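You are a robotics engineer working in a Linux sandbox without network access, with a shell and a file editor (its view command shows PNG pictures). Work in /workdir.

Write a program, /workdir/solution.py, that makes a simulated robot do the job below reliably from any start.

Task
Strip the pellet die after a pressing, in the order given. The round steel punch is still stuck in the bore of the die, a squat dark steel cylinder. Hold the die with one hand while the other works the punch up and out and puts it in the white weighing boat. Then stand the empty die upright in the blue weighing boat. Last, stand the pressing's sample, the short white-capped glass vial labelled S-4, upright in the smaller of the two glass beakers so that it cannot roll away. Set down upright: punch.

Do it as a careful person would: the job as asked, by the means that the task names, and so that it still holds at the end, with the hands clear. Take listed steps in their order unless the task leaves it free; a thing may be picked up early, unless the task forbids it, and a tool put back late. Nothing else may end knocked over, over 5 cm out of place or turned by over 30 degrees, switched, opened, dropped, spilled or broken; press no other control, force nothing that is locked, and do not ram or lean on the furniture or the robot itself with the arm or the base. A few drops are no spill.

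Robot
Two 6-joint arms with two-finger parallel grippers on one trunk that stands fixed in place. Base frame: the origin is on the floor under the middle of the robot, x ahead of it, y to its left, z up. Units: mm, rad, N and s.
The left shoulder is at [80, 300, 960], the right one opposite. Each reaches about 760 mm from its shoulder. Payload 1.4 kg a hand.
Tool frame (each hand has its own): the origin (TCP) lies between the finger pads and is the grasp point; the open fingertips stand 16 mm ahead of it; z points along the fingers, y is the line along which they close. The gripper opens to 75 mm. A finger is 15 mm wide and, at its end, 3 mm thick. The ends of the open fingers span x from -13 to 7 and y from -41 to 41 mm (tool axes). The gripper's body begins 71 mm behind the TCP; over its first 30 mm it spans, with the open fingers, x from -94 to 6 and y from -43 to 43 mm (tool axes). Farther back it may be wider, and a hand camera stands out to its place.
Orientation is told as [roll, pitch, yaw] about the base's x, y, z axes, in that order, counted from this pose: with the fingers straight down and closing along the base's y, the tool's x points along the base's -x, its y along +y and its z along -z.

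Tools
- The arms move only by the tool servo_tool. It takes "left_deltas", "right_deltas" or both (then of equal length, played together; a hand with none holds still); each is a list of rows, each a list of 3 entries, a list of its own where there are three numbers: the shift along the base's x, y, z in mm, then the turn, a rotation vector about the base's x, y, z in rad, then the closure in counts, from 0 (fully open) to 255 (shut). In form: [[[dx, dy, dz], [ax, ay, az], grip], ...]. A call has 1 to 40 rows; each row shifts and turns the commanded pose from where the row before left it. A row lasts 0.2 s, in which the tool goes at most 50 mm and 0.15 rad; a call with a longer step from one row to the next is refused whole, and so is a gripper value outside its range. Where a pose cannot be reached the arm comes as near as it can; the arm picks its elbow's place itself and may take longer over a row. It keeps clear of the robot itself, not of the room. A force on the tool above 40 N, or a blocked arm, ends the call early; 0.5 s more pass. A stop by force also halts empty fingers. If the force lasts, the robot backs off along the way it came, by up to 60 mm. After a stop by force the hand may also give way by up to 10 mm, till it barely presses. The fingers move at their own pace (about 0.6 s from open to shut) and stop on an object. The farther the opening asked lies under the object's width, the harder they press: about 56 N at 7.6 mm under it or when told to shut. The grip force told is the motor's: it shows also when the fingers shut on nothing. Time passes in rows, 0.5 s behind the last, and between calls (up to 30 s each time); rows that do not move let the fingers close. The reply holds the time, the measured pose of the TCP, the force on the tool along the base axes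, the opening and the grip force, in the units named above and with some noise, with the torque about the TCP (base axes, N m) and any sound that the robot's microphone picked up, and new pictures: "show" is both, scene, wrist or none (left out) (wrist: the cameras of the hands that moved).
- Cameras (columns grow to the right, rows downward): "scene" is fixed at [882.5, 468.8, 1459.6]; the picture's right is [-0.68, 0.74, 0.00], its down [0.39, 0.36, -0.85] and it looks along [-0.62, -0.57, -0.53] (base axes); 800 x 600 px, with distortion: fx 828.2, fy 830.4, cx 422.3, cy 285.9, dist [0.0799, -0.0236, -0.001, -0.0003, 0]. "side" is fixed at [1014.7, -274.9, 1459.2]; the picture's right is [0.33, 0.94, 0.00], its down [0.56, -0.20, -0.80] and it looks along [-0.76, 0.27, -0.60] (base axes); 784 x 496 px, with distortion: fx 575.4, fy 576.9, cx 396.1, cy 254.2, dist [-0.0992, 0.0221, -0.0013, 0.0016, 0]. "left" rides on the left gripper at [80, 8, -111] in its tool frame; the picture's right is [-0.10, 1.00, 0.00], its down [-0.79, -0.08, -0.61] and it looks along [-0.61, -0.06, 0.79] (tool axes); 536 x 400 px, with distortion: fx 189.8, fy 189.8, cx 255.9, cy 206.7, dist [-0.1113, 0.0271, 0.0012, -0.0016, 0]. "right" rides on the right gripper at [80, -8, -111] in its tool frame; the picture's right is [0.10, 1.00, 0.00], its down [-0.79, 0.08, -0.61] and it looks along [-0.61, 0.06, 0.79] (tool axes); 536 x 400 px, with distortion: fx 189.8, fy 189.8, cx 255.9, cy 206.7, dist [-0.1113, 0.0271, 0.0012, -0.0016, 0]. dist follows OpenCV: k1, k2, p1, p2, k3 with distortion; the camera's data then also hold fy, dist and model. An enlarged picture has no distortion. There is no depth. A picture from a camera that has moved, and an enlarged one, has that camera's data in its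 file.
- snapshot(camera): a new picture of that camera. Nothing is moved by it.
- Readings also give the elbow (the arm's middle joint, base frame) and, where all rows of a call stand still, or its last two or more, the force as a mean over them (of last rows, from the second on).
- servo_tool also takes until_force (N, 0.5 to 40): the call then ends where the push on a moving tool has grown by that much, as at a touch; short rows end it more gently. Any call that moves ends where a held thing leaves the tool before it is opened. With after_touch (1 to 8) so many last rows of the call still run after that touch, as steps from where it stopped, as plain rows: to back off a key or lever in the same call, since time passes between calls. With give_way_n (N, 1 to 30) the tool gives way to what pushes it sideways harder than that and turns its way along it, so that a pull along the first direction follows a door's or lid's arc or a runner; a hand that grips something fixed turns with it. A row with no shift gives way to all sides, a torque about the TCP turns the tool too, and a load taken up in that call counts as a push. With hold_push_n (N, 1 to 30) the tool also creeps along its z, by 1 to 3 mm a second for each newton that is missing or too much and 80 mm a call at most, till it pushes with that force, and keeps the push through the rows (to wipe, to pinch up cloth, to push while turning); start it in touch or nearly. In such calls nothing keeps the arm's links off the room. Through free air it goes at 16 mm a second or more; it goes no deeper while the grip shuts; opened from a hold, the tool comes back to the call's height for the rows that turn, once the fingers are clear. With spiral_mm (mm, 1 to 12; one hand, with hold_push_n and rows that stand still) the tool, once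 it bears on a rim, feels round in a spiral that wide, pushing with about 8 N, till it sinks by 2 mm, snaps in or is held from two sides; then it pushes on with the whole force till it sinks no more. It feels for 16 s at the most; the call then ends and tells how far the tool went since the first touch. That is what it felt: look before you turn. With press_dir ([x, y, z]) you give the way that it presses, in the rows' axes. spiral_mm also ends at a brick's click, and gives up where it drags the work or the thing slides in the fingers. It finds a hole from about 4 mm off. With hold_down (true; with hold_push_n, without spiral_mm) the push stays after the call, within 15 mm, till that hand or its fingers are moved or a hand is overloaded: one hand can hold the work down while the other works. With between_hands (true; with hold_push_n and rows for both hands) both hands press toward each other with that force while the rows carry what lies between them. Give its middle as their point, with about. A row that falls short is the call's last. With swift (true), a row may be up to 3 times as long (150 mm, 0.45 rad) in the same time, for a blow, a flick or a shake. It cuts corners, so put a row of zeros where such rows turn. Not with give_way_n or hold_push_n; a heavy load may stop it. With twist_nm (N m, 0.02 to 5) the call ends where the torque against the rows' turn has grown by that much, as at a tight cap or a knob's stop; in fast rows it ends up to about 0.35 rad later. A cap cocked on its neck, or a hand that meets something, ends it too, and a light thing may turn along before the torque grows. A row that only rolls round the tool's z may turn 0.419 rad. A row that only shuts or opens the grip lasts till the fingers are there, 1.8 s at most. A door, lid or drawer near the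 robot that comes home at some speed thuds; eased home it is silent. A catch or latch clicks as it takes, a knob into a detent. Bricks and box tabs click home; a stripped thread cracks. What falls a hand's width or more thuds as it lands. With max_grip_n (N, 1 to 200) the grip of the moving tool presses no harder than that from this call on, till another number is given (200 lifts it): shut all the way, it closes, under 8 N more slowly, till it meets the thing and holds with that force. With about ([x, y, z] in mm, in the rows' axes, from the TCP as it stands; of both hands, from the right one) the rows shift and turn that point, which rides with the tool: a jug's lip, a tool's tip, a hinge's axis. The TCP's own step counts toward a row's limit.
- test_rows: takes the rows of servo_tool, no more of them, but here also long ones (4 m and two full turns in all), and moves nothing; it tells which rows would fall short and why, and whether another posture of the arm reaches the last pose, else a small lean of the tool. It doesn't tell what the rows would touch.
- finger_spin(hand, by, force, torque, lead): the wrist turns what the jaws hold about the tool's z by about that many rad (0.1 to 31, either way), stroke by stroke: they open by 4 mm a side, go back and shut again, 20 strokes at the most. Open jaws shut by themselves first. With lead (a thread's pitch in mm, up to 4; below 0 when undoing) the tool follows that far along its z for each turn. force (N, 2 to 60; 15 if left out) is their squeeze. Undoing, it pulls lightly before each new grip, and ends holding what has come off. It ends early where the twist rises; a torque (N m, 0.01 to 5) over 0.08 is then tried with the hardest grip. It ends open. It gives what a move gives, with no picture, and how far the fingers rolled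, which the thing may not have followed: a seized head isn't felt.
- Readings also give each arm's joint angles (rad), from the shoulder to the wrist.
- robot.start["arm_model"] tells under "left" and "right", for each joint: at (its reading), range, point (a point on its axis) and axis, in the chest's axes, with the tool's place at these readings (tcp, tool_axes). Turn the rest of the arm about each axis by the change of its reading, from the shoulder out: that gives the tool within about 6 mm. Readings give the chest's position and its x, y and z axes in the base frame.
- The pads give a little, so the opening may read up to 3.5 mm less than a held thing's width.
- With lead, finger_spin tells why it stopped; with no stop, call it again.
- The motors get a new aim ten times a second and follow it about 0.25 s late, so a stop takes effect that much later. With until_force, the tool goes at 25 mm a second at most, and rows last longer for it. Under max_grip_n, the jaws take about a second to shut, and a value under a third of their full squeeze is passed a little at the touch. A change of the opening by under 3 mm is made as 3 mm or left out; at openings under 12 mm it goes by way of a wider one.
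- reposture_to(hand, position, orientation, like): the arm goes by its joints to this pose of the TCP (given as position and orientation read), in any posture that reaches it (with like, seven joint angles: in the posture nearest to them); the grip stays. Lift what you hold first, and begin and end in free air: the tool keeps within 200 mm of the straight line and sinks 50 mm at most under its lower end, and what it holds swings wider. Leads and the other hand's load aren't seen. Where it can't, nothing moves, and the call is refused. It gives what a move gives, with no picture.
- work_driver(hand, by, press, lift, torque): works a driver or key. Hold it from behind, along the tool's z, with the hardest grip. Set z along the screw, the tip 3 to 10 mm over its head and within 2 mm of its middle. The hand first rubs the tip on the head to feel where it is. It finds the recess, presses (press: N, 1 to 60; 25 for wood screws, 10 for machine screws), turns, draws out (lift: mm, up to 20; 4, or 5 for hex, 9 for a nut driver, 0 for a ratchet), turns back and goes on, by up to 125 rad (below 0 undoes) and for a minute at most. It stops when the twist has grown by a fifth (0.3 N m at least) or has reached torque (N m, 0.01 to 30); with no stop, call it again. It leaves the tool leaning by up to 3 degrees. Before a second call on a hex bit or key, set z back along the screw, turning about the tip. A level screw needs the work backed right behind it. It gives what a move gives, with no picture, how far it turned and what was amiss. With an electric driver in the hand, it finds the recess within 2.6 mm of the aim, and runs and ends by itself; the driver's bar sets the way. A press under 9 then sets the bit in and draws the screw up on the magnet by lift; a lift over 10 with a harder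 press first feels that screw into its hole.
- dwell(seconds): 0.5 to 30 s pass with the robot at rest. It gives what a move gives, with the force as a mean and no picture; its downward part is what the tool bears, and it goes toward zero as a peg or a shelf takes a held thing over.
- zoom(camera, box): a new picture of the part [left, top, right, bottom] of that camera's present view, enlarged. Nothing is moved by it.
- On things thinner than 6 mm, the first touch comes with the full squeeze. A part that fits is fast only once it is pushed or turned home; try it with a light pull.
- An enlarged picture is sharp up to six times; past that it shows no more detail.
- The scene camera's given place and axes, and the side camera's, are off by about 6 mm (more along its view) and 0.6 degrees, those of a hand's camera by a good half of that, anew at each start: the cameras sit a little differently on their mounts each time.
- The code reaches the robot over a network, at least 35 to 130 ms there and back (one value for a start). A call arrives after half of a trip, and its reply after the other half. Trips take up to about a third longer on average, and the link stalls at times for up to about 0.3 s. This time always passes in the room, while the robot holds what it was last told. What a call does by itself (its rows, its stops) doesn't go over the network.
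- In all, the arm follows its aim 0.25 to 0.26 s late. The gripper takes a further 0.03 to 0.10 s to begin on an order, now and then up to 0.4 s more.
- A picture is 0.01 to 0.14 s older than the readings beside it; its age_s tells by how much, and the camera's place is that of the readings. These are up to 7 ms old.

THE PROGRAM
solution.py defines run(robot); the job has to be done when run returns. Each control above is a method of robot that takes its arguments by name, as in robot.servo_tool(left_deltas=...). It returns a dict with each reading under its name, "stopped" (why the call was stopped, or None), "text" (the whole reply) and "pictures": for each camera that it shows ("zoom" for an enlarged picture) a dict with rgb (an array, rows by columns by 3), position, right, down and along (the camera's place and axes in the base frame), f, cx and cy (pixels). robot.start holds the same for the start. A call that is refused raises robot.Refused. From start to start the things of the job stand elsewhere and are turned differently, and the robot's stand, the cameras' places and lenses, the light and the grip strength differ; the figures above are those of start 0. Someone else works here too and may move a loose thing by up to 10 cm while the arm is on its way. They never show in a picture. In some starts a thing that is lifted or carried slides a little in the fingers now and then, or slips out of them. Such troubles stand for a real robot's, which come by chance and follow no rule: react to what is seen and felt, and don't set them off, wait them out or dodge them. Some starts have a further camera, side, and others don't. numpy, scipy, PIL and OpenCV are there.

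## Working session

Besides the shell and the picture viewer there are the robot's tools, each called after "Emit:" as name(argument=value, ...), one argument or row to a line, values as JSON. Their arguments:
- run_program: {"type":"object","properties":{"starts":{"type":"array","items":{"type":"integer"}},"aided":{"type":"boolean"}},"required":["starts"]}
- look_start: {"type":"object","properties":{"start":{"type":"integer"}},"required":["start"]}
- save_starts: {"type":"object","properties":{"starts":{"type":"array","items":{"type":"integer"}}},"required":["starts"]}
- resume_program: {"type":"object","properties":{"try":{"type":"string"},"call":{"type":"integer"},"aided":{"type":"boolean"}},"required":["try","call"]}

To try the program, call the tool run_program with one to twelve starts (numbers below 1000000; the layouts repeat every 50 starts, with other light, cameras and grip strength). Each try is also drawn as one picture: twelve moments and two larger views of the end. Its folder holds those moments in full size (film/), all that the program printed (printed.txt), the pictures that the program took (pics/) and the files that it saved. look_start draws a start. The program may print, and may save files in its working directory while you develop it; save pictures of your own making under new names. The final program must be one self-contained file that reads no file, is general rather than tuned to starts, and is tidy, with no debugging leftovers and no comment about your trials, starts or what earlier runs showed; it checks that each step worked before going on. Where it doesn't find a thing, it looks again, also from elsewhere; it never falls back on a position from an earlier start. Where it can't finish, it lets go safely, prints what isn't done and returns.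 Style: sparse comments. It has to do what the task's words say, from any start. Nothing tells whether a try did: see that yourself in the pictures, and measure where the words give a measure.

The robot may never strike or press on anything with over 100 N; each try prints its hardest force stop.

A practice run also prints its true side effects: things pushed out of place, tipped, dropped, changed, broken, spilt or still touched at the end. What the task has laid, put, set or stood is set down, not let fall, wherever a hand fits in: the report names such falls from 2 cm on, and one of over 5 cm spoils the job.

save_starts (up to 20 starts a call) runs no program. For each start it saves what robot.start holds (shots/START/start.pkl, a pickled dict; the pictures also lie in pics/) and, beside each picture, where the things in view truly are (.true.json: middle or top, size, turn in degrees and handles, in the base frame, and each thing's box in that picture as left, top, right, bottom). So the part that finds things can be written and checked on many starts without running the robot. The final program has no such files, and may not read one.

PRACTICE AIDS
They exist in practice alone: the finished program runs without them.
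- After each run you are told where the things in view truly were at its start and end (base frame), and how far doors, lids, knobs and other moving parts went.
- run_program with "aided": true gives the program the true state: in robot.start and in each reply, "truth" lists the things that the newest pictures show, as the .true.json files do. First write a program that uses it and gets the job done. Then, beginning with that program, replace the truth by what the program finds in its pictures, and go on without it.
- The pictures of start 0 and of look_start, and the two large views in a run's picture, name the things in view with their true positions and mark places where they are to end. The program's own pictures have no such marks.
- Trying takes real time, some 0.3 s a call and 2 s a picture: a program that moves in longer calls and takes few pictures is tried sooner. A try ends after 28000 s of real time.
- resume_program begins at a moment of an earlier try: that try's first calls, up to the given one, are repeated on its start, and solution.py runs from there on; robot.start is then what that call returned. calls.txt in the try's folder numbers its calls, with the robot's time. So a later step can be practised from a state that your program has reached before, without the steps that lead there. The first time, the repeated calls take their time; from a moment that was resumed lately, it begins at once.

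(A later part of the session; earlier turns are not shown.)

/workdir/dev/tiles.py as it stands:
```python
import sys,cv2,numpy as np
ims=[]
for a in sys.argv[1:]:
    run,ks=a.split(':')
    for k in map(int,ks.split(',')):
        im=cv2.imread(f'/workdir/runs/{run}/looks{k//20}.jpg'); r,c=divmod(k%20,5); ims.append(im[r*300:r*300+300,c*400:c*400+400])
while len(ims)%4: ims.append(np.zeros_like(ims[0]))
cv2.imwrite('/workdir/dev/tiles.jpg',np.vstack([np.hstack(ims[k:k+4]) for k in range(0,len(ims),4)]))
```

Emit:
run_program(
  starts=[32,33,34,35,36,37,38,39,52,54],
  aided=true,
)

```text
start 32: the program ran to its end; ended at 165 s after 147 calls; force stops 0; side effects: none; picture: runs/023_start32/film.png
truly, at the start (base frame, mm): pellet die middle [450.0, 0.0, 880.0], turned -90.0 degrees; die punch middle [450.0, 0.0, 893.0], turned -90.0 degrees; weighing boat middle [366.0, 194.0, 870.0], turned 6.0 degrees; weighing boat middle [571.0, 84.0, 870.0], turned -18.0 degrees; vial middle [410.0, -200.0, 890.0], turned -90.0 degrees; small beaker middle [536.0, -293.0, 898.0], turned 45.0 degrees; vial cap middle [410.0, -200.0, 917.0], turned -90.0 degrees; stirring rod middle [630.0, -350.0, 863.0], turned -88.0 degrees; teaspoon middle [640.0, 230.0, 867.0], turned -86.0 degrees; tall vial middle [650.0, 450.0, 908.0], turned -90.0 degrees; vial cap middle [650.0, 450.0, 953.0], turned -90.0 degrees; pellet press power button middle [730.0, -405.0, 955.0], slid to -0.0 (shut 0.0, open 2.0); balance tare button middle [752.0, 200.0, 917.0], slid to -0.0 (shut 0.0, open 2.0); pellet press release button middle [757.0, -405.0, 976.0], slid to -0.0 (shut 0.0, open 2.0); tall vial middle [650.0, 627.0, 911.0], turned -80.0 degrees; vortex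 mixer middle [717.0, -570.0, 897.0], turned -90.0 degrees
truly, at the end (base frame, mm): pellet die middle [571.0, 85.0, 887.0], turned -84.0 degrees; die punch middle [366.0, 194.0, 889.0], turned -65.0 degrees; weighing boat middle [367.0, 194.0, 870.0], turned 6.0 degrees; weighing boat middle [570.0, 85.0, 870.0], turned -18.0 degrees; vial middle [539.0, -293.0, 893.0], turned -104.0 degrees; small beaker middle [536.0, -293.0, 898.0], turned 45.0 degrees; vial cap middle [539.0, -293.0, 920.0], turned -104.0 degrees; vial cap middle [650.0, 450.0, 953.0], turned -90.0 degrees; stirring rod middle [630.0, -350.0, 863.0], turned -88.0 degrees; tall vial middle [650.0, 450.0, 908.0], turned -90.0 degrees; teaspoon middle [640.0, 230.0, 867.0], turned -86.0 degrees; pellet press power button middle [730.0, -405.0, 955.0], slid to -0.0 (shut 0.0, open 2.0); vial cap middle [650.0, 627.0, 956.0], turned -80.0 degrees
truly, parts that move: pellet press power button slides from 0 (shut) to 2 (open) mm: -0 at the start, -0 to -0 on the way, -0 at the end; balance tare button slides from 0 (shut) to 2 (open) mm: -0 at the start, -0 to -0 on the way, -0 at the end; pellet press release button slides from 0 (shut) to 2 (open) mm: -0 at the start, -0 to -0 on the way, -0 at the end; balance right door slides from 0 (shut) to 150 (open) mm: 0 at the start, 0 to 0 on the way, 0 at the end; mixer cup slides from 0 (shut) to 3 (open) mm: -0 at the start, -0 to -0 on the way, -0 at the end
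Setback: the die isn't where it was.
Done: the punch, the die and the vial stand in their places.

start 33: the program ran to its end; ended at 149 s after 133 calls; force stops 0; side effects: none; picture: runs/023_start33/film.png
truly, at the start (base frame, mm): pellet die middle [450.0, 0.0, 880.0], turned -90.0 degrees; die punch middle [450.0, 0.0, 893.0], turned -90.0 degrees; weighing boat middle [445.0, 230.0, 870.0], turned 44.0 degrees; weighing boat middle [547.0, -42.0, 870.0], turned -176.0 degrees; vial middle [410.0, -200.0, 890.0], turned -90.0 degrees; small beaker middle [577.0, -140.0, 898.0], turned -138.0 degrees; vial cap middle [410.0, -200.0, 917.0], turned -90.0 degrees; stirring rod middle [630.0, -350.0, 863.0], turned -88.0 degrees; teaspoon middle [640.0, 230.0, 867.0], turned -86.0 degrees; tall vial middle [650.0, 450.0, 908.0], turned -90.0 degrees; vial cap middle [650.0, 450.0, 953.0], turned -90.0 degrees; pellet press power button middle [730.0, -405.0, 955.0], slid to -0.0 (shut 0.0, open 2.0); balance tare button middle [752.0, 200.0, 917.0], slid to -0.0 (shut 0.0, open 2.0); pellet press release button middle [757.0, -405.0, 976.0], slid to -0.0 (shut 0.0, open 2.0); tall vial middle [650.0, 627.0, 911.0], turned -80.0 degrees; vortex mixer middle [717.0, -570.0, 897.0], turned -90.0 degrees
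truly, at the end (base frame, mm): pellet die middle [546.0, -43.0, 887.0], turned -90.0 degrees; die punch middle [445.0, 230.0, 889.0], turned -20.0 degrees; weighing boat middle [446.0, 230.0, 870.0], turned 44.0 degrees; weighing boat middle [546.0, -43.0, 870.0], turned -176.0 degrees; vial middle [578.0, -137.0, 893.0], turned -89.0 degrees; small beaker middle [577.0, -140.0, 898.0], turned -137.0 degrees; vial cap middle [578.0, -137.0, 920.0], turned -89.0 degrees; vial cap middle [650.0, 450.0, 953.0], turned -90.0 degrees; stirring rod middle [630.0, -350.0, 863.0], turned -88.0 degrees; tall vial middle [650.0, 450.0, 908.0], turned -90.0 degrees; teaspoon middle [640.0, 230.0, 867.0], turned -86.0 degrees; pellet press power button middle [730.0, -405.0, 955.0], slid to -0.0 (shut 0.0, open 2.0); pellet press release button middle [757.0, -405.0, 976.0], slid to -0.0 (shut 0.0, open 2.0); vial cap middle [650.0, 627.0, 956.0], turned -80.0 degrees
truly, parts that move: pellet press power button slides from 0 (shut) to 2 (open) mm: -0 at the start, -0 to -0 on the way, -0 at the end; balance tare button slides from 0 (shut) to 2 (open) mm: -0 at the start, -0 to -0 on the way, -0 at the end; pellet press release button slides from 0 (shut) to 2 (open) mm: -0 at the start, -0 to -0 on the way, -0 at the end; balance right door slides from 0 (shut) to 150 (open) mm: 0 at the start, 0 to 0 on the way, 0 at the end
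Done: the punch, the die and the vial stand in their places.

start 34: the program ran to its end; ended at 301 s after 297 calls; force stops 0; side effects: none; picture: runs/023_start34/film.png
truly, at the start (base frame, mm): pellet die middle [500.0, 50.0, 880.0], turned -90.0 degrees; die punch middle [500.0, 50.0, 893.0], turned -90.0 degrees; weighing boat middle [463.0, 158.0, 870.0], turned -132.0 degrees; weighing boat middle [599.0, 67.0, 870.0], turned -82.0 degrees; vial middle [460.0, -150.0, 890.0], turned -90.0 degrees; small beaker middle [553.0, -48.0, 898.0], turned -56.0 degrees; vial cap middle [460.0, -150.0, 917.0], turned -90.0 degrees; stirring rod middle [680.0, -300.0, 863.0], turned -88.0 degrees; teaspoon middle [690.0, 280.0, 867.0], turned -86.0 degrees; tall vial middle [700.0, 500.0, 908.0], turned -90.0 degrees; vial cap middle [700.0, 500.0, 953.0], turned -90.0 degrees; top bench unit drawer middle [650.0, -550.0, 688.0], slid to 0.0 (shut 0.0, open 475.0); balance tare button middle [802.0, 250.0, 917.0], slid to -0.0 (shut 0.0, open 2.0); vortex mixer middle [767.0, -520.0, 897.0], turned -90.0 degrees; mixer cup middle [770.0, -520.0, 942.0], slid to -0.0 (shut 0.0, open 3.0); magnetic stir bar middle [691.0, -640.0, 864.0], turned -70.0 degrees
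truly, at the end (base frame, mm): pellet die middle [599.0, 68.0, 887.0], turned -75.0 degrees; die punch middle [462.0, 159.0, 889.0], turned -45.0 degrees; weighing boat middle [464.0, 158.0, 870.0], turned -132.0 degrees; weighing boat middle [599.0, 68.0, 870.0], turned -82.0 degrees; vial middle [555.0, -48.0, 893.0], turned 158.0 degrees; small beaker middle [553.0, -48.0, 898.0], turned -56.0 degrees; vial cap middle [555.0, -48.0, 920.0], turned 158.0 degrees; stirring rod middle [680.0, -300.0, 863.0], turned -88.0 degrees; vial cap middle [700.0, 500.0, 953.0], turned -90.0 degrees; teaspoon middle [690.0, 280.0, 867.0], turned -86.0 degrees; tall vial middle [700.0, 500.0, 908.0], turned -90.0 degrees
truly, parts that move: top bench unit drawer slides from 0 (shut) to 475 (open) mm: 0 at the start, 0 to 0 on the way, 0 at the end; balance tare button slides from 0 (shut) to 2 (open) mm: -0 at the start, -0 to -0 on the way, -0 at the end; mixer cup slides from 0 (shut) to 3 (open) mm: -0 at the start, -0 to -0 on the way, -0 at the end; balance right door slides from 0 (shut) to 150 (open) mm: 0 at the start, 0 to 0 on the way, 0 at the end
Setback: the fingers missed the vial.
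Setback: the vial doesn't go all the way down.
Setback: the vial doesn't go all the way down.
Done: the punch, the die and the vial stand in their places.

start 35: the program ran to its end; ended at 154 s after 141 calls; force stops 0; side effects: none; picture: runs/023_start35/film.png
truly, at the start (base frame, mm): pellet die middle [500.0, 0.0, 880.0], turned -90.0 degrees; die punch middle [500.0, 0.0, 893.0], turned -90.0 degrees; weighing boat middle [560.0, 184.0, 870.0], turned 41.0 degrees; weighing boat middle [595.0, -19.0, 870.0], turned 116.0 degrees; vial middle [460.0, -200.0, 890.0], turned -90.0 degrees; small beaker middle [536.0, -177.0, 898.0], turned 151.0 degrees; vial cap middle [460.0, -200.0, 917.0], turned -90.0 degrees; stirring rod middle [680.0, -350.0, 863.0], turned -88.0 degrees; teaspoon middle [690.0, 230.0, 867.0], turned -86.0 degrees; tall vial middle [700.0, 450.0, 908.0], turned -90.0 degrees; vial cap middle [700.0, 450.0, 953.0], turned -90.0 degrees; pellet press power button middle [780.0, -405.0, 955.0], slid to -0.0 (shut 0.0, open 2.0); balance tare button middle [802.0, 200.0, 917.0], slid to -0.0 (shut 0.0, open 2.0); pellet press release button middle [807.0, -405.0, 976.0], slid to -0.0 (shut 0.0, open 2.0); top bench unit drawer middle [650.0, -600.0, 688.0], slid to 0.0 (shut 0.0, open 475.0); tall vial middle [700.0, 627.0, 911.0], turned -80.0 degrees
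truly, at the end (base frame, mm): pellet die middle [593.0, -20.0, 887.0], turned -91.0 degrees; die punch middle [555.0, 185.0, 889.0], turned -20.0 degrees; weighing boat middle [561.0, 184.0, 870.0], turned 41.0 degrees; weighing boat middle [593.0, -20.0, 870.0], turned 117.0 degrees; vial middle [536.0, -177.0, 893.0], turned -86.0 degrees; small beaker middle [536.0, -177.0, 898.0], turned 151.0 degrees; vial cap middle [536.0, -177.0, 920.0], turned -86.0 degrees; stirring rod middle [680.0, -350.0, 863.0], turned -88.0 degrees; vial cap middle [700.0, 450.0, 953.0], turned -90.0 degrees; tall vial middle [700.0, 450.0, 908.0], turned -90.0 degrees; teaspoon middle [690.0, 230.0, 867.0], turned -86.0 degrees
truly, parts that move: pellet press power button slides from 0 (shut) to 2 (open) mm: -0 at the start, -0 to -0 on the way, -0 at the end; balance tare button slides from 0 (shut) to 2 (open) mm: -0 at the start, -0 to -0 on the way, -0 at the end; pellet press release button slides from 0 (shut) to 2 (open) mm: -0 at the start, -0 to -0 on the way, -0 at the end; top bench unit drawer slides from 0 (shut) to 475 (open) mm: 0 at the start, 0 to 0 on the way, 0 at the end; balance right door slides from 0 (shut) to 150 (open) mm: 0 at the start, 0 to 0 on the way, 0 at the end; pellet press guard door turns from 0 (shut) to 115 (open) degrees: 0 at the start, 0 to 0 on the way, 0 at the end; pellet press start button slides from 0 (shut) to 2 (open) mm: -0 at the start, -0 to -0 on the way, -0 at the end; mixer cup slides from 0 (shut) to 3 (open) mm: -0 at the start, -0 to -0 on the way, -0 at the end
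Done: the punch, the die and the vial stand in their places.

start 36: the program ran to its end; ended at 159 s after 148 calls; force stops 0; side effects: none; picture: runs/023_start36/film.png
truly, at the start (base frame, mm): pellet die middle [450.0, -50.0, 880.0], turned -90.0 degrees; die punch middle [450.0, -50.0, 893.0], turned -90.0 degrees; weighing boat middle [510.0, 161.0, 870.0], turned 15.0 degrees; weighing boat middle [598.0, -125.0, 870.0], turned 130.0 degrees; vial middle [410.0, -250.0, 890.0], turned -90.0 degrees; small beaker middle [436.0, -188.0, 898.0], turned -5.0 degrees; vial cap middle [410.0, -250.0, 917.0], turned -90.0 degrees; tall vial middle [650.0, 400.0, 908.0], turned -90.0 degrees; vial cap middle [650.0, 400.0, 953.0], turned -90.0 degrees; teaspoon middle [640.0, 180.0, 867.0], turned -86.0 degrees; stirring rod middle [630.0, -400.0, 863.0], turned -88.0 degrees; tall vial middle [650.0, 577.0, 911.0], turned -80.0 degrees; vial cap middle [650.0, 577.0, 956.0], turned -80.0 degrees; balance tare button middle [752.0, 150.0, 917.0], slid to -0.0 (shut 0.0, open 2.0); vial middle [650.0, 608.0, 893.0], turned -88.0 degrees; vial cap middle [650.0, 608.0, 920.0], turned -88.0 degrees
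truly, at the end (base frame, mm): pellet die middle [597.0, -126.0, 887.0], turned -120.0 degrees; die punch middle [504.0, 165.0, 889.0], turned -10.0 degrees; weighing boat middle [510.0, 161.0, 870.0], turned 15.0 degrees; weighing boat middle [597.0, -126.0, 870.0], turned 131.0 degrees; vial middle [435.0, -188.0, 893.0], turned -130.0 degrees; small beaker middle [436.0, -188.0, 898.0], turned -5.0 degrees; vial cap middle [435.0, -188.0, 920.0], turned -130.0 degrees; vial cap middle [650.0, 400.0, 953.0], turned -90.0 degrees; tall vial middle [650.0, 400.0, 908.0], turned -90.0 degrees; stirring rod middle [630.0, -400.0, 863.0], turned -88.0 degrees; teaspoon middle [640.0, 180.0, 867.0], turned -86.0 degrees; vial cap middle [650.0, 577.0, 956.0], turned -80.0 degrees; tall vial middle [650.0, 577.0, 911.0], turned -80.0 degrees; vial cap middle [650.0, 608.0, 920.0], turned -88.0 degrees
truly, parts that move: balance tare button slides from 0 (shut) to 2 (open) mm: -0 at the start, -0 to -0 on the way, -0 at the end; pellet press power button slides from 0 (shut) to 2 (open) mm: -0 at the start, -0 to -0 on the way, -0 at the end; pellet press release button slides from 0 (shut) to 2 (open) mm: -0 at the start, -0 to -0 on the way, -0 at the end; balance right door slides from 0 (shut) to 150 (open) mm: 0 at the start, 0 to 0 on the way, 0 at the end
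Done: the punch, the die and the vial stand in their places.

start 37: the program ran to its end; ended at 150 s after 135 calls; force stops 0; side effects: none; picture: runs/023_start37/film.png
truly, at the start (base frame, mm): pellet die middle [450.0, -50.0, 880.0], turned -90.0 degrees; die punch middle [450.0, -50.0, 893.0], turned -90.0 degrees; weighing boat middle [426.0, 160.0, 870.0], turned 112.0 degrees; weighing boat middle [550.0, -71.0, 870.0], turned 62.0 degrees; vial middle [410.0, -250.0, 890.0], turned -90.0 degrees; small beaker middle [526.0, -293.0, 898.0], turned -164.0 degrees; vial cap middle [410.0, -250.0, 917.0], turned -90.0 degrees; tall vial middle [650.0, 400.0, 908.0], turned -90.0 degrees; vial cap middle [650.0, 400.0, 953.0], turned -90.0 degrees; teaspoon middle [640.0, 180.0, 867.0], turned -86.0 degrees; stirring rod middle [630.0, -400.0, 863.0], turned -88.0 degrees; tall vial middle [650.0, 577.0, 911.0], turned -80.0 degrees; vial cap middle [650.0, 577.0, 956.0], turned -80.0 degrees; balance tare button middle [752.0, 150.0, 917.0], slid to -0.0 (shut 0.0, open 2.0); vial middle [650.0, 608.0, 893.0], turned -88.0 degrees; vial cap middle [650.0, 608.0, 920.0], turned -88.0 degrees
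truly, at the end (base frame, mm): pellet die middle [551.0, -71.0, 887.0], turned -95.0 degrees; die punch middle [423.0, 165.0, 889.0], turned -19.0 degrees; weighing boat middle [428.0, 160.0, 870.0], turned 112.0 degrees; weighing boat middle [551.0, -71.0, 870.0], turned 62.0 degrees; vial middle [524.0, -292.0, 893.0], turned -100.0 degrees; small beaker middle [526.0, -293.0, 898.0], turned -164.0 degrees; vial cap middle [524.0, -292.0, 920.0], turned -100.0 degrees; vial cap middle [650.0, 400.0, 953.0], turned -90.0 degrees; stirring rod middle [630.0, -400.0, 863.0], turned -88.0 degrees; tall vial middle [650.0, 400.0, 908.0], turned -90.0 degrees; teaspoon middle [640.0, 180.0, 867.0], turned -86.0 degrees; vial cap middle [650.0, 577.0, 956.0], turned -80.0 degrees; tall vial middle [650.0, 577.0, 911.0], turned -80.0 degrees; vial cap middle [650.0, 608.0, 920.0], turned -88.0 degrees
truly, parts that move: balance tare button slides from 0 (shut) to 2 (open) mm: -0 at the start, -0 to -0 on the way, -0 at the end; pellet press power button slides from 0 (shut) to 2 (open) mm: -0 at the start, -0 to -0 on the way, -0 at the end; balance right door slides from 0 (shut) to 150 (open) mm: 0 at the start, 0 to 0 on the way, 0 at the end; mixer cup slides from 0 (shut) to 3 (open) mm: -0 at the start, -0 to -0 on the way, -0 at the end
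Done: the punch, the die and the vial stand in their places.

start 38: the program ran to its end; ended at 181 s after 168 calls; force stops 0; side effects: none; picture: runs/023_start38/film.png
truly, at the start (base frame, mm): pellet die middle [500.0, 50.0, 880.0], turned -90.0 degrees; die punch middle [500.0, 50.0, 893.0], turned -90.0 degrees; weighing boat middle [481.0, 218.0, 870.0], turned -53.0 degrees; weighing boat middle [644.0, -20.0, 870.0], turned 157.0 degrees; vial middle [460.0, -150.0, 890.0], turned -90.0 degrees; small beaker middle [518.0, -65.0, 898.0], turned -24.0 degrees; vial cap middle [460.0, -150.0, 917.0], turned -90.0 degrees; stirring rod middle [680.0, -300.0, 863.0], turned -88.0 degrees; teaspoon middle [690.0, 280.0, 867.0], turned -86.0 degrees; tall vial middle [700.0, 500.0, 908.0], turned -90.0 degrees; vial cap middle [700.0, 500.0, 953.0], turned -90.0 degrees; pellet press power button middle [780.0, -355.0, 955.0], slid to -0.0 (shut 0.0, open 2.0); top bench unit drawer middle [650.0, -550.0, 688.0], slid to 0.0 (shut 0.0, open 475.0); balance tare button middle [802.0, 250.0, 917.0], slid to -0.0 (shut 0.0, open 2.0); pellet press release button middle [807.0, -355.0, 976.0], slid to -0.0 (shut 0.0, open 2.0); vortex mixer middle [767.0, -520.0, 897.0], turned -90.0 degrees
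truly, at the end (base frame, mm): pellet die middle [646.0, -25.0, 887.0], turned -86.0 degrees; die punch middle [475.0, 219.0, 889.0], turned -31.0 degrees; weighing boat middle [483.0, 218.0, 870.0], turned -53.0 degrees; weighing boat middle [646.0, -24.0, 870.0], turned 156.0 degrees; vial middle [522.0, -67.0, 893.0], turned -84.0 degrees; small beaker middle [518.0, -67.0, 898.0], turned -23.0 degrees; vial cap middle [522.0, -67.0, 920.0], turned -84.0 degrees; stirring rod middle [680.0, -300.0, 863.0], turned -88.0 degrees; vial cap middle [700.0, 500.0, 953.0], turned -90.0 degrees; teaspoon middle [690.0, 280.0, 867.0], turned -86.0 degrees; tall vial middle [700.0, 500.0, 908.0], turned -90.0 degrees
truly, parts that move: pellet press power button slides from 0 (shut) to 2 (open) mm: -0 at the start, -0 to -0 on the way, -0 at the end; top bench unit drawer slides from 0 (shut) to 475 (open) mm: 0 at the start, 0 to 0 on the way, 0 at the end; balance tare button slides from 0 (shut) to 2 (open) mm: -0 at the start, -0 to -0 on the way, -0 at the end; pellet press release button slides from 0 (shut) to 2 (open) mm: -0 at the start, -0 to -0 on the way, -0 at the end; balance right door slides from 0 (shut) to 150 (open) mm: 0 at the start, 0 to 0 on the way, 0 at the end; pellet press guard door turns from 0 (shut) to 115 (open) degrees: 0 at the start, 0 to 0 on the way, 0 at the end; pellet press start button slides from 0 (shut) to 2 (open) mm: -0 at the start, -0 to -0 on the way, -0 at the end; pellet press ram slides from 0 (shut) to 10 (open) mm: -0 at the start, -0 to -0 on the way, -0 at the end
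Done: the punch, the die and the vial stand in their places.

start 39: the program ran to its end; ended at 161 s after 143 calls; force stops 0; side effects: none; picture: runs/023_start39/film.png
truly, at the start (base frame, mm): pellet die middle [450.0, 0.0, 880.0], turned -90.0 degrees; die punch middle [450.0, 0.0, 893.0], turned -90.0 degrees; weighing boat middle [533.0, 184.0, 870.0], turned -51.0 degrees; weighing boat middle [554.0, 66.0, 870.0], turned 76.0 degrees; vial middle [410.0, -200.0, 890.0], turned -90.0 degrees; small beaker middle [571.0, -86.0, 898.0], turned -10.0 degrees; vial cap middle [410.0, -200.0, 917.0], turned -90.0 degrees; stirring rod middle [630.0, -350.0, 863.0], turned -88.0 degrees; teaspoon middle [640.0, 230.0, 867.0], turned -86.0 degrees; tall vial middle [650.0, 450.0, 908.0], turned -90.0 degrees; vial cap middle [650.0, 450.0, 953.0], turned -90.0 degrees; pellet press power button middle [730.0, -405.0, 955.0], slid to -0.0 (shut 0.0, open 2.0); balance tare button middle [752.0, 200.0, 917.0], slid to -0.0 (shut 0.0, open 2.0); pellet press release button middle [757.0, -405.0, 976.0], slid to -0.0 (shut 0.0, open 2.0); vortex mixer middle [717.0, -570.0, 897.0], turned -90.0 degrees; tall vial middle [650.0, 627.0, 911.0], turned -80.0 degrees
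truly, at the end (base frame, mm): pellet die middle [553.0, 68.0, 887.0], turned -75.0 degrees; die punch middle [529.0, 186.0, 889.0], turned -20.0 degrees; weighing boat middle [535.0, 184.0, 870.0], turned -51.0 degrees; weighing boat middle [553.0, 68.0, 870.0], turned 77.0 degrees; vial middle [578.0, -84.0, 893.0], turned -90.0 degrees; small beaker middle [571.0, -86.0, 898.0], turned -10.0 degrees; stirring rod middle [630.0, -350.0, 863.0], turned -88.0 degrees; vial cap middle [650.0, 450.0, 953.0], turned -90.0 degrees; vial cap middle [578.0, -84.0, 920.0], turned -90.0 degrees; tall vial middle [650.0, 450.0, 908.0], turned -90.0 degrees; teaspoon middle [640.0, 230.0, 867.0], turned -86.0 degrees
truly, parts that move: pellet press power button slides from 0 (shut) to 2 (open) mm: -0 at the start, -0 to -0 on the way, -0 at the end; balance tare button slides from 0 (shut) to 2 (open) mm: -0 at the start, -0 to -0 on the way, -0 at the end; pellet press release button slides from 0 (shut) to 2 (open) mm: -0 at the start, -0 to -0 on the way, -0 at the end; balance right door slides from 0 (shut) to 150 (open) mm: 0 at the start, 0 to 0 on the way, 0 at the end
Done: the punch, the die and the vial stand in their places.

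start 52: the program ran to its end; ended at 184 s after 173 calls; force stops 0; side effects: none; picture: runs/023_start52/film.png
truly, at the start (base frame, mm): pellet die middle [500.0, 0.0, 880.0], turned -90.0 degrees; die punch middle [500.0, 0.0, 893.0], turned -90.0 degrees; weighing boat middle [507.0, 112.0, 870.0], turned -10.0 degrees; weighing boat middle [522.0, -110.0, 870.0], turned 64.0 degrees; vial middle [460.0, -200.0, 890.0], turned -90.0 degrees; small beaker middle [611.0, -249.0, 898.0], turned -161.0 degrees; vial cap middle [460.0, -200.0, 917.0], turned -90.0 degrees; stirring rod middle [680.0, -350.0, 863.0], turned -88.0 degrees; teaspoon middle [690.0, 230.0, 867.0], turned -86.0 degrees; tall vial middle [700.0, 450.0, 908.0], turned -90.0 degrees; vial cap middle [700.0, 450.0, 953.0], turned -90.0 degrees; pellet press power button middle [780.0, -405.0, 955.0], slid to -0.0 (shut 0.0, open 2.0); balance tare button middle [802.0, 200.0, 917.0], slid to -0.0 (shut 0.0, open 2.0); pellet press release button middle [807.0, -405.0, 976.0], slid to -0.0 (shut 0.0, open 2.0); top bench unit drawer middle [650.0, -600.0, 688.0], slid to 0.0 (shut 0.0, open 475.0); tall vial middle [700.0, 627.0, 911.0], turned -80.0 degrees
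truly, at the end (base frame, mm): pellet die middle [520.0, -111.0, 887.0], turned -105.0 degrees; die punch middle [568.0, 155.0, 889.0], turned -5.0 degrees; weighing boat middle [570.0, 155.0, 870.0], turned -14.0 degrees; weighing boat middle [520.0, -111.0, 870.0], turned 65.0 degrees; vial middle [614.0, -248.0, 893.0], turned -96.0 degrees; small beaker middle [611.0, -249.0, 898.0], turned -161.0 degrees; vial cap middle [614.0, -248.0, 920.0], turned -96.0 degrees; vial cap middle [700.0, 450.0, 953.0], turned -90.0 degrees; stirring rod middle [680.0, -350.0, 863.0], turned -88.0 degrees; tall vial middle [700.0, 450.0, 908.0], turned -90.0 degrees; teaspoon middle [690.0, 230.0, 867.0], turned -86.0 degrees
truly, parts that move: pellet press power button slides from 0 (shut) to 2 (open) mm: -0 at the start, -0 to -0 on the way, -0 at the end; balance tare button slides from 0 (shut) to 2 (open) mm: -0 at the start, -0 to -0 on the way, -0 at the end; pellet press release button slides from 0 (shut) to 2 (open) mm: -0 at the start, -0 to -0 on the way, -0 at the end; top bench unit drawer slides from 0 (shut) to 475 (open) mm: 0 at the start, 0 to 0 on the way, 0 at the end; balance right door slides from 0 (shut) to 150 (open) mm: 0 at the start, 0 to 0 on the way, 0 at the end; pellet press start button slides from 0 (shut) to 2 (open) mm: -0 at the start, -0 to -0 on the way, -0 at the end; mixer cup slides from 0 (shut) to 3 (open) mm: -0 at the start, -0 to -0 on the way, -0 at the end
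Done: the punch, the die and the vial stand in their places.

start 54: the program ran to its end; ended at 194 s after 199 calls; force stops 0; side effects: none; picture: runs/023_start54/film.png
truly, at the start (base frame, mm): pellet die middle [400.0, 50.0, 880.0], turned -90.0 degrees; die punch middle [400.0, 50.0, 893.0], turned -90.0 degrees; weighing boat middle [396.0, 224.0, 870.0], turned 70.0 degrees; weighing boat middle [533.0, -94.0, 870.0], turned 90.0 degrees; vial middle [360.0, -150.0, 890.0], turned -90.0 degrees; small beaker middle [383.0, -213.0, 898.0], turned 103.0 degrees; stirring rod middle [580.0, -300.0, 863.0], turned -88.0 degrees; pellet press power button middle [680.0, -355.0, 955.0], slid to -0.0 (shut 0.0, open 2.0); vial cap middle [360.0, -150.0, 917.0], turned -90.0 degrees; vortex mixer middle [667.0, -520.0, 897.0], turned -90.0 degrees; mixer cup middle [670.0, -520.0, 942.0], slid to -0.0 (shut 0.0, open 3.0); teaspoon middle [590.0, 280.0, 867.0], turned -86.0 degrees; tall vial middle [600.0, 500.0, 908.0], turned -90.0 degrees; vial cap middle [600.0, 500.0, 953.0], turned -90.0 degrees; balance tare button middle [702.0, 250.0, 917.0], slid to -0.0 (shut 0.0, open 2.0); pellet press middle [838.0, -270.0, 1043.0], turned -90.0 degrees
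truly, at the end (base frame, mm): pellet die middle [533.0, -94.0, 887.0], turned -116.0 degrees; die punch middle [392.0, 223.0, 889.0], turned -85.0 degrees; weighing boat middle [397.0, 224.0, 870.0], turned 70.0 degrees; weighing boat middle [533.0, -94.0, 870.0], turned 91.0 degrees; vial middle [379.0, -210.0, 893.0], turned -169.0 degrees; small beaker middle [383.0, -213.0, 898.0], turned 103.0 degrees; vial cap middle [379.0, -210.0, 920.0], turned -169.0 degrees; stirring rod middle [580.0, -300.0, 863.0], turned -88.0 degrees; teaspoon middle [590.0, 280.0, 867.0], turned -86.0 degrees; vial cap middle [600.0, 500.0, 953.0], turned -90.0 degrees; tall vial middle [600.0, 500.0, 908.0], turned -90.0 degrees; balance tare button middle [702.0, 250.0, 917.0], slid to -0.0 (shut 0.0, open 2.0); mixer cup middle [670.0, -520.0, 942.0], slid to -0.0 (shut 0.0, open 3.0); vortex mixer middle [667.0, -520.0, 897.0], turned -90.0 degrees; pellet press guard door middle [761.0, -279.0, 1100.0], turned to 0.0 degrees (shut 0.0, open 115.0); magnetic stir bar middle [591.0, -640.0, 864.0], turned -70.0 degrees
truly, parts that move: pellet press power button slides from 0 (shut) to 2 (open) mm: -0 at the start, -0 to -0 on the way, -0 at the end; mixer cup slides from 0 (shut) to 3 (open) mm: -0 at the start, -0 to -0 on the way, -0 at the end; balance tare button slides from 0 (shut) to 2 (open) mm: -0 at the start, -0 to -0 on the way, -0 at the end; pellet press release button slides from 0 (shut) to 2 (open) mm: -0 at the start, -0 to -0 on the way, -0 at the end; pellet press start button slides from 0 (shut) to 2 (open) mm: -0 at the start, -0 to -0 on the way, -0 at the end; pellet press guard door turns from 0 (shut) to 115 (open) degrees: 0 at the start, 0 to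 0 on the way, 0 at the end; balance right door slides from 0 (shut) to 150 (open) mm: 0 at the start, 0 to 0 on the way, 0 at the end; pellet press ram slides from 0 (shut) to 10 (open) mm: -0 at the start, -0 to -0 on the way, -0 at the end
Done: the punch, the die and the vial stand in their places.
```

```bash
cd /workdir; ./lg 023_start34 | awk '/plan_transfer vial/{f=1} f' | grep -vE 'scene|side' | cut -c1-170 | head -70; grep -E 'grip right|  at right' runs/023_start34/log.txt | tail -22 | cut -c1-130
```

```text
148.4 #154 plan_transfer vial g57 ([561.1 -50.5 864. ]) small beaker = (0.79 g57 right 20.00 42) 
148.4 #154 > approach right vial 20 42 [0, 1, 2, 3]
161.0 #167 arrived [-0.3 -0. 1. ] shift [ 4.7 -1.7 -0. ] err [-0.2 -0. -0.3 -0.7 1.3 0.8]
164.9 #169 ! pick the fingers missed the vial
164.9 #169 ! advance the fingers missed the vial
169.1 #191 > from_above right 120
196.8 #193 study[82] right vial [619.6 -97.9 876.3] axis [-0.94, -0.34, -0.02] 0.71 | true [ 589. -108. 874.] tilt 94
201.4 #195 take_stock blue boat [607.6 67.9 860. ] | white boat [472.8 157.4 860. ] | small beaker [561.6 -50.3 859. ] | die [606.8 67.6 867. ] | vial [621.4 -97.2 874.4]
201.4 #195 > set_upright vial
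201.4 #195 plan_transfer vial g38 ([498.6 -92.5 860. ] [478.6 -52.5 860. ] [483.2 64.5 860. ] [483.2 4.5 860. ] [507.7 81.5 860. ] [507.7 1.5 860. ]) = (-0.03 g38 left 9.
201.4 #195 plan_transfer vial g38 ([498.6 -92.5 860. ] [478.6 -52.5 860. ] [ 483.2 -119.5 860. ] [ 523.2 -119.5 860. ] [ 487.7 -126.5 860. ] [487.7 -66.5 860. ]) = (0.27 
201.4 #195 > approach right vial 9 -50 [0, 1, 2, 3]
215.6 #209 MOVE off right [ 3.5 -0.1 2.9] calls 6 q [16.9 37. 86.5 14. 8.1 3.4]
215.6 #209 arrived [ 3.5 -0.1 2.9] shift [ 2.6 -1.7 -0. ] err [-0.2 -0. -0.3 -0.6 1.3 0.8]
230.8 #221 MOVE off right [0.5 1.6 3.9] calls 6 q [ 5.6 52.5 66. 67.4 49. 82.3]
232.7 #222 ! set_down the vial doesn't go all the way down
232.7 #222 ! set_upright the vial doesn't go all the way down
232.7 #222 ! advance the vial doesn't go all the way down
237.8 #228 MOVE off right [-0.3 -1.5 -4.3] calls 6 q [ 5.8 52.6 64.1 69.7 46.8 82.5]
242.9 #235 MOVE off right [0.2 0.6 3.4] calls 6 q [ 6.4 51.7 65. 68.1 45. 83.7]
244.9 #236 ! set_down the vial doesn't go all the way down
250.5 #242 MOVE off right [ 2.4 -1.6 -4.7] calls 6 q [ 6.8 41.5 81.9 50.4 43.3 99.1]
265.1 #259 take_stock blue boat [607.6 67.9 860. ] | white boat [472.8 157.4 860. ] | small beaker [561.1 -50.5 859. ] | die [606.8 67.6 867. ] | vial [498.2 -95.3 859. ]
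265.1 #259 plan_transfer vial g57 ([561.1 -50.5 864. ]) small beaker = (0.79 g57 right 30.00 40) 
265.1 #259 > approach right vial 30 40 [0, 1, 2, 3]
274.6 #267 arrived [0.9 0.6 0.3] shift [ 1.1 -2.8 -0. ] err [-0.2 -0. -0.2 -1.3 1.2 0.7]
279.0 #272 > put right small beaker
299.9 #297 take_stock blue boat [607.6 67.9 860. ] | white boat [472.8 157.4 860. ] | small beaker [560.4 -50.7 859. ] | die [606.8 67.6 867. ] | vial [562. -49.4 863. ] 
299.9 #297 end; real 649 {'servo_tool': 405, 'zoom': 160, 'snapshot': 17}
 75.2 #84    at right [442.1 -39.3 898.6] tilt 59.2 load 0.0
 75.2 #84 grip right 0 200 = None width 51.8 force 52.6
103.3 #106    at right [441.5 -39.2 898.3] tilt 59.1 load 0.0
103.3 #106 grip right 73.80 = None width 73.8 force 0.0
163.9 #168    at right [ 457.1 -155.1  928.5] tilt 42.0 load 0.0
163.9 #168 grip right 0 20 = None width 0.0 force 0.2
164.9 #169    at right [ 457.2 -155.2  928.5] tilt 42.0 load 0.0
164.9 #169 grip right 46 = None width 46.2 force 0.0
217.5 #210    at right [ 579.8 -116.1  885.2] tilt 44.4 load 0.0
217.5 #210 grip right 0 20 = None width 25.9 force 18.3
232.7 #222    at right [ 501.9 -104.5  911.5] tilt 50.6 load -0.6
244.9 #236    at right [ 502.7 -101.4  911.4] tilt 47.1 load -0.6
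257.7 #250    at right [ 499.8 -102.3  913.5] tilt 36.6 load -0.6
258.6 #251    at right [ 500.9 -107.8  899.2] tilt 33.7 load -0.6
258.6 #251 grip right 38.90 = None width 38.8 force 0.1
276.5 #268    at right [491.8 -99.1 928.5] tilt 40.2 load 0.0
276.5 #268 grip right 0 20 = None width 23.4 force 19.3
293.3 #288    at right [557.7 -50.9 932.1] tilt 39.1 load -0.6
294.6 #289    at right [559.3 -50.8 933.3] tilt 39.4 load -0.6
294.6 #289 grip right 26.90 = None width 26.6 force 0.0
```

```bash
cd /workdir; awk '/plan_transfer vial/{f=1} f' runs/023_start34/log.txt | head -14 | cut -c1-200; sed -n 158,172p runs/023_start34/calls.txt | cut -c1-250; ls runs/023_start34/film; ls runs/023_start34/pics | head -5
```

```text
148.4 #154 plan_transfer vial g57 ([561.1 -50.5 864. ]) small beaker = (0.79 g57 right 20.00 42) 
148.4 #154 > pick vial (0.79 g57 right 20.00 42)
148.4 #154 > approach right vial 20 42 [0, 1, 2, 3]
153.0 #156   look[61] right VIAL 0.63 [ 464.1 -150.5  859. ] d [-1.8  1.4 -0. ] tilt 0.2 | true [ 460. -150.  890.] tilt 0
154.2 #158   look[62] right VIAL 0.64 [ 465.8 -152.8  857.2] d [-0.1 -0.9 -1.8] tilt 0.2 | true [ 460. -150.  890.] tilt 0
156.1 #161   look[63] right VIAL 0.52 [ 466.7 -153.5  861.8] d [ 0.8 -1.6  2.8] tilt 0.9 | true [ 460. -150.  890.] tilt 0
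161.0 #167   arrived [-0.3 -0.   1. ] shift [ 4.7 -1.7 -0. ] err [-0.2 -0.  -0.3 -0.7  1.3  0.8]
163.9 #168    at right [ 457.1 -155.1  928.5] tilt 42.0 load 0.0
163.9 #168 grip right 0 20 = None width 0.0 force 0.2
164.9 #169    at right [ 457.2 -155.2  928.5] tilt 42.0 load 0.0
164.9 #169 grip right 46 = None width 46.2 force 0.0
164.9 #169 ! pick the fingers missed the vial
164.9 #169 ! advance the fingers missed the vial
164.9 #169 > park left
158 154.2 s zoom
159 155.3 s servo_tool
160 156.1 s servo_tool
161 156.1 s zoom
162 157.2 s servo_tool
163 158.0 s servo_tool
164 158.7 s servo_tool
165 159.5 s servo_tool
166 160.2 s servo_tool
167 161.0 s servo_tool
168 163.9 s servo_tool
169 164.9 s servo_tool
170 166.2 s servo_tool
171 169.1 s servo_tool
172 169.1 s zoom
00_0s.png
01_15s.png
02_29s.png
03_52s.png
04_75s.png
05_92s.png
06_116s.png
07_138s.png
08_174s.png
09_218s.png
10_255s.png
11_301s.png
000_left.json
000_left.png
000_right.json
000_right.png
000_scene.json
```

```bash
cd /workdir; ls; ls dev; cat solution.py; wc -l dev/main.py; python dev/tiles.py 023_start34:61,62,63; ls -d */023* 2>/dev/null | head -20
```

```text
dev
lg
lg2
pics
runs
shots
solution.py
start0
__pycache__
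a.png
an6.py
b.png
calib.py
calib2.py
cases.pkl
common.py
ctl.py
eye.py
fallen.py
faults.py
kin.py
kin0.py
kin2.py
lib0.py
main.py
main_v1.py
main_v2.py
main_v3.py
main_v4.py
main_v5.py
main_v6.py
margins.py
o0.txt
o1.txt
ov.py
plan.py
rec.py
sat0.0.pkl
sat0.8.pkl
scan.py
sheet0.png
sheet1.png
sheet2.png
sheet3.png
stub.py
t1.py
t10.py
t11.py
t12.py
t13.py
t2.py
t20.py
t21.py
t22.py
t3.py
t4.py
t5.py
t6.py
t7.py
t8.py
t9.py
tiles.jpg
tiles.py
v1.py
v2.py
vis.py
wrap.py
import sys; sys.path.insert(0,'/workdir/dev')
from wrap import run
1332 dev/main.py
runs/023_start32
runs/023_start33
runs/023_start34
runs/023_start35
runs/023_start36
runs/023_start37
runs/023_start38
runs/023_start39
runs/023_start52
runs/023_start54
```

View /workdir/dev/tiles.jpg

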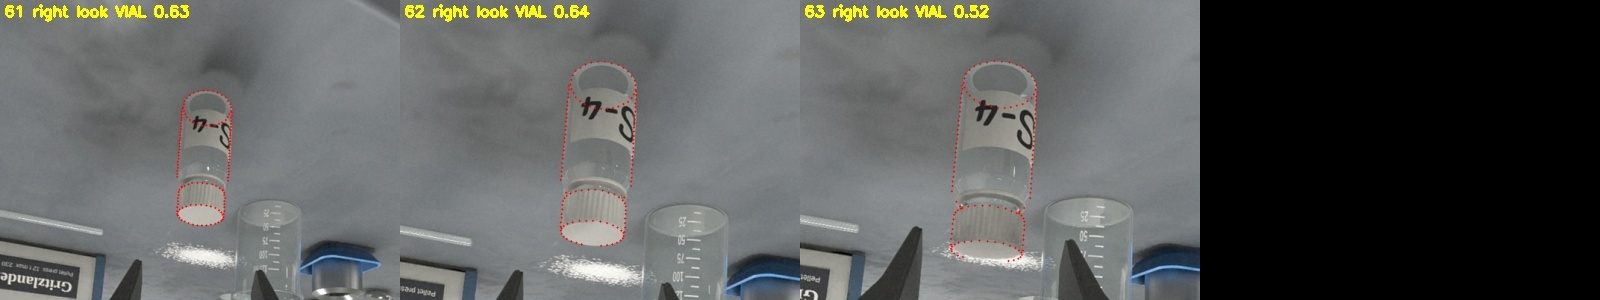

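```bash
cd /workdir; sed -n 1,140p dev/main.py
```

```text
"""Strips a pellet die: punch to the white boat, die to the blue boat, sample vial to the small beaker."""
from collections import namedtuple
from functools import cached_property, lru_cache
from itertools import chain, product

import cv2
import numpy as np
from scipy.spatial.distance import cdist
from scipy.spatial.transform import Rotation

BENCH = 860.0
AREA = np.array([[270.0, -520.0], [770.0, 520.0]])
UP = np.array([0.0, 0.0, 1.0])
UPRIGHT, LYING = 8, 90

Pose = namedtuple("Pose", "pos rot", defaults=[np.eye(3)])
Sighting = namedtuple("Sighting", "pos rot score")
Obstacle = namedtuple("Obstacle", "middle radius top")
Plan = namedtuple("Plan", "rating grip hand heading lean")
Miss = namedtuple("Miss", "thing pos hand heading")


class Setback(Exception):
    """A step went wrong and has to be begun again."""


class Impasse(Exception):
    """The job can't go on."""


def turn(vector):
    return Rotation.from_rotvec(vector).as_matrix()


def turn_of(matrix):
    return Rotation.from_matrix(matrix).as_rotvec()


def unit(v):
    return v / np.maximum(np.linalg.norm(v, axis=-1, keepdims=True), 1e-9)


def apart(a, b):
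    return float(np.hypot(a[0] - b[0], a[1] - b[1]))


def tilt(rot):
    return float(np.degrees(np.arccos(np.clip(rot[2, 2], -1, 1))))


def steady(rot):
    """Whether a thing in this posture rests without leaning on anything."""
    return abs((tilt(rot) + 45) % 90 - 45) < UPRIGHT


def tipped(bearing, angle):
    """The rotation that tips an upright thing by that many degrees toward the bearing."""
    return turn(np.radians(angle) * np.array([-np.sin(bearing), np.cos(bearing), 0]))


def bearing_of(rot):
    return float(np.arctan2(rot[1, 2], rot[0, 2]))


def on_bench(pos, height=0.0):
    return np.array([pos[0], pos[1], BENCH + height])


def around(pos, half):
    return np.clip(pos[:2] + [[-half], [half]], *AREA)


def placed(spheres, pose):
    return np.c_[pose.pos + spheres[:, :3] @ pose.rot.T, spheres[:, 3]]


def postures(angle):
    """Rotations that tip a thing by that many degrees, all round."""
    count = max(1, int(30 * np.sin(np.radians(angle))))
    return [tipped(bearing, angle) for bearing in np.arange(count) * 2 * np.pi / count]


def middle_of(shape, pose):
    return pose.pos + pose.rot[:, 2] * shape.height / 2


def from_foot(shape, rot):
    """The way to the base of a shape that rests in this posture, from the floor under its middle."""
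    return -np.r_[rot[:2, 2] * shape.height / 2, (shape.hull[:, :3] @ rot[2]).min()]


def hull_of(profile):
    return np.array([(r * np.cos(a), r * np.sin(a), z, 0) for r, z in profile for a in np.arange(16) * np.pi / 8])


# Shapes: outline(eye) gives the visible edges as points and tangents, from the middle of the base.

class Lathe:
    """A thing of revolution; profile and rings are (radius, height) pairs."""
    yaws = np.zeros(1)

    def __init__(self, profile, rings, opaque_from=0.0, weight=0.0):
        self.profile, self.rings, self.opaque_from, self.weight = np.array(profile, float), rings, opaque_from, weight
        self.radius, self.height = self.profile.max(0)
        self.hull = hull_of(profile)

    def outline(self, eye, pitch=1.5):
        bearing, distance = np.arctan2(eye[1], eye[0]), np.hypot(eye[0], eye[1])
        points, tangents = [], []
        for r, z in self.rings:
            a = bearing + np.linspace(0, 2 * np.pi, int(2 * np.pi * r / pitch), endpoint=False)
            points.append(np.c_[r * np.cos(a), r * np.sin(a), np.full_like(a, z)])
            tangents.append(np.c_[-np.sin(a), np.cos(a), 0 * a])
        for (r0, z0), (r1, z1) in zip(self.profile, self.profile[1:]):
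            if z1 - z0 < 3:
                continue
            slope = (r1 - r0) / (z1 - z0)
            grazing = (r0 + slope * (eye[2] - z0)) / max(distance, 1e-6)
            if abs(grazing) > 0.95:
                continue
            z = np.arange(z0 + pitch / 2, z1, pitch * 0.7)
            r = r0 + slope * (z - z0)
            for a in bearing + np.array([1, -1]) * np.arccos(grazing):
                points.append(np.c_[r * np.cos(a), r * np.sin(a), z])
                tangents.append(np.tile([slope * np.cos(a), slope * np.sin(a), 1], (len(z), 1)))
        points, tangents = np.vstack(points), np.vstack(tangents)
        rays = points[:, None] + np.arange(1.0, 70.0, 1.5)[None, :, None] * unit(eye - points)[:, None]
        wall = np.interp(rays[..., 2], self.profile[:, 1], self.profile[:, 0], left=0, right=0)
        hidden = ((np.hypot(rays[..., 0], rays[..., 1]) < wall - 0.15) & (rays[..., 2] > self.opaque_from)).any(1)
        return points[~hidden], tangents[~hidden]


class Boat:
    """A square weighing boat, known by the two edges of its rim."""
    radius, height = 44.0, 20.0
    hull = hull_of([(22, 0), (radius, height)])
    yaws = np.radians(np.arange(0, 90, 6))

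    def outline(self, eye, pitch=1.5):
        points, tangents = [], []
```

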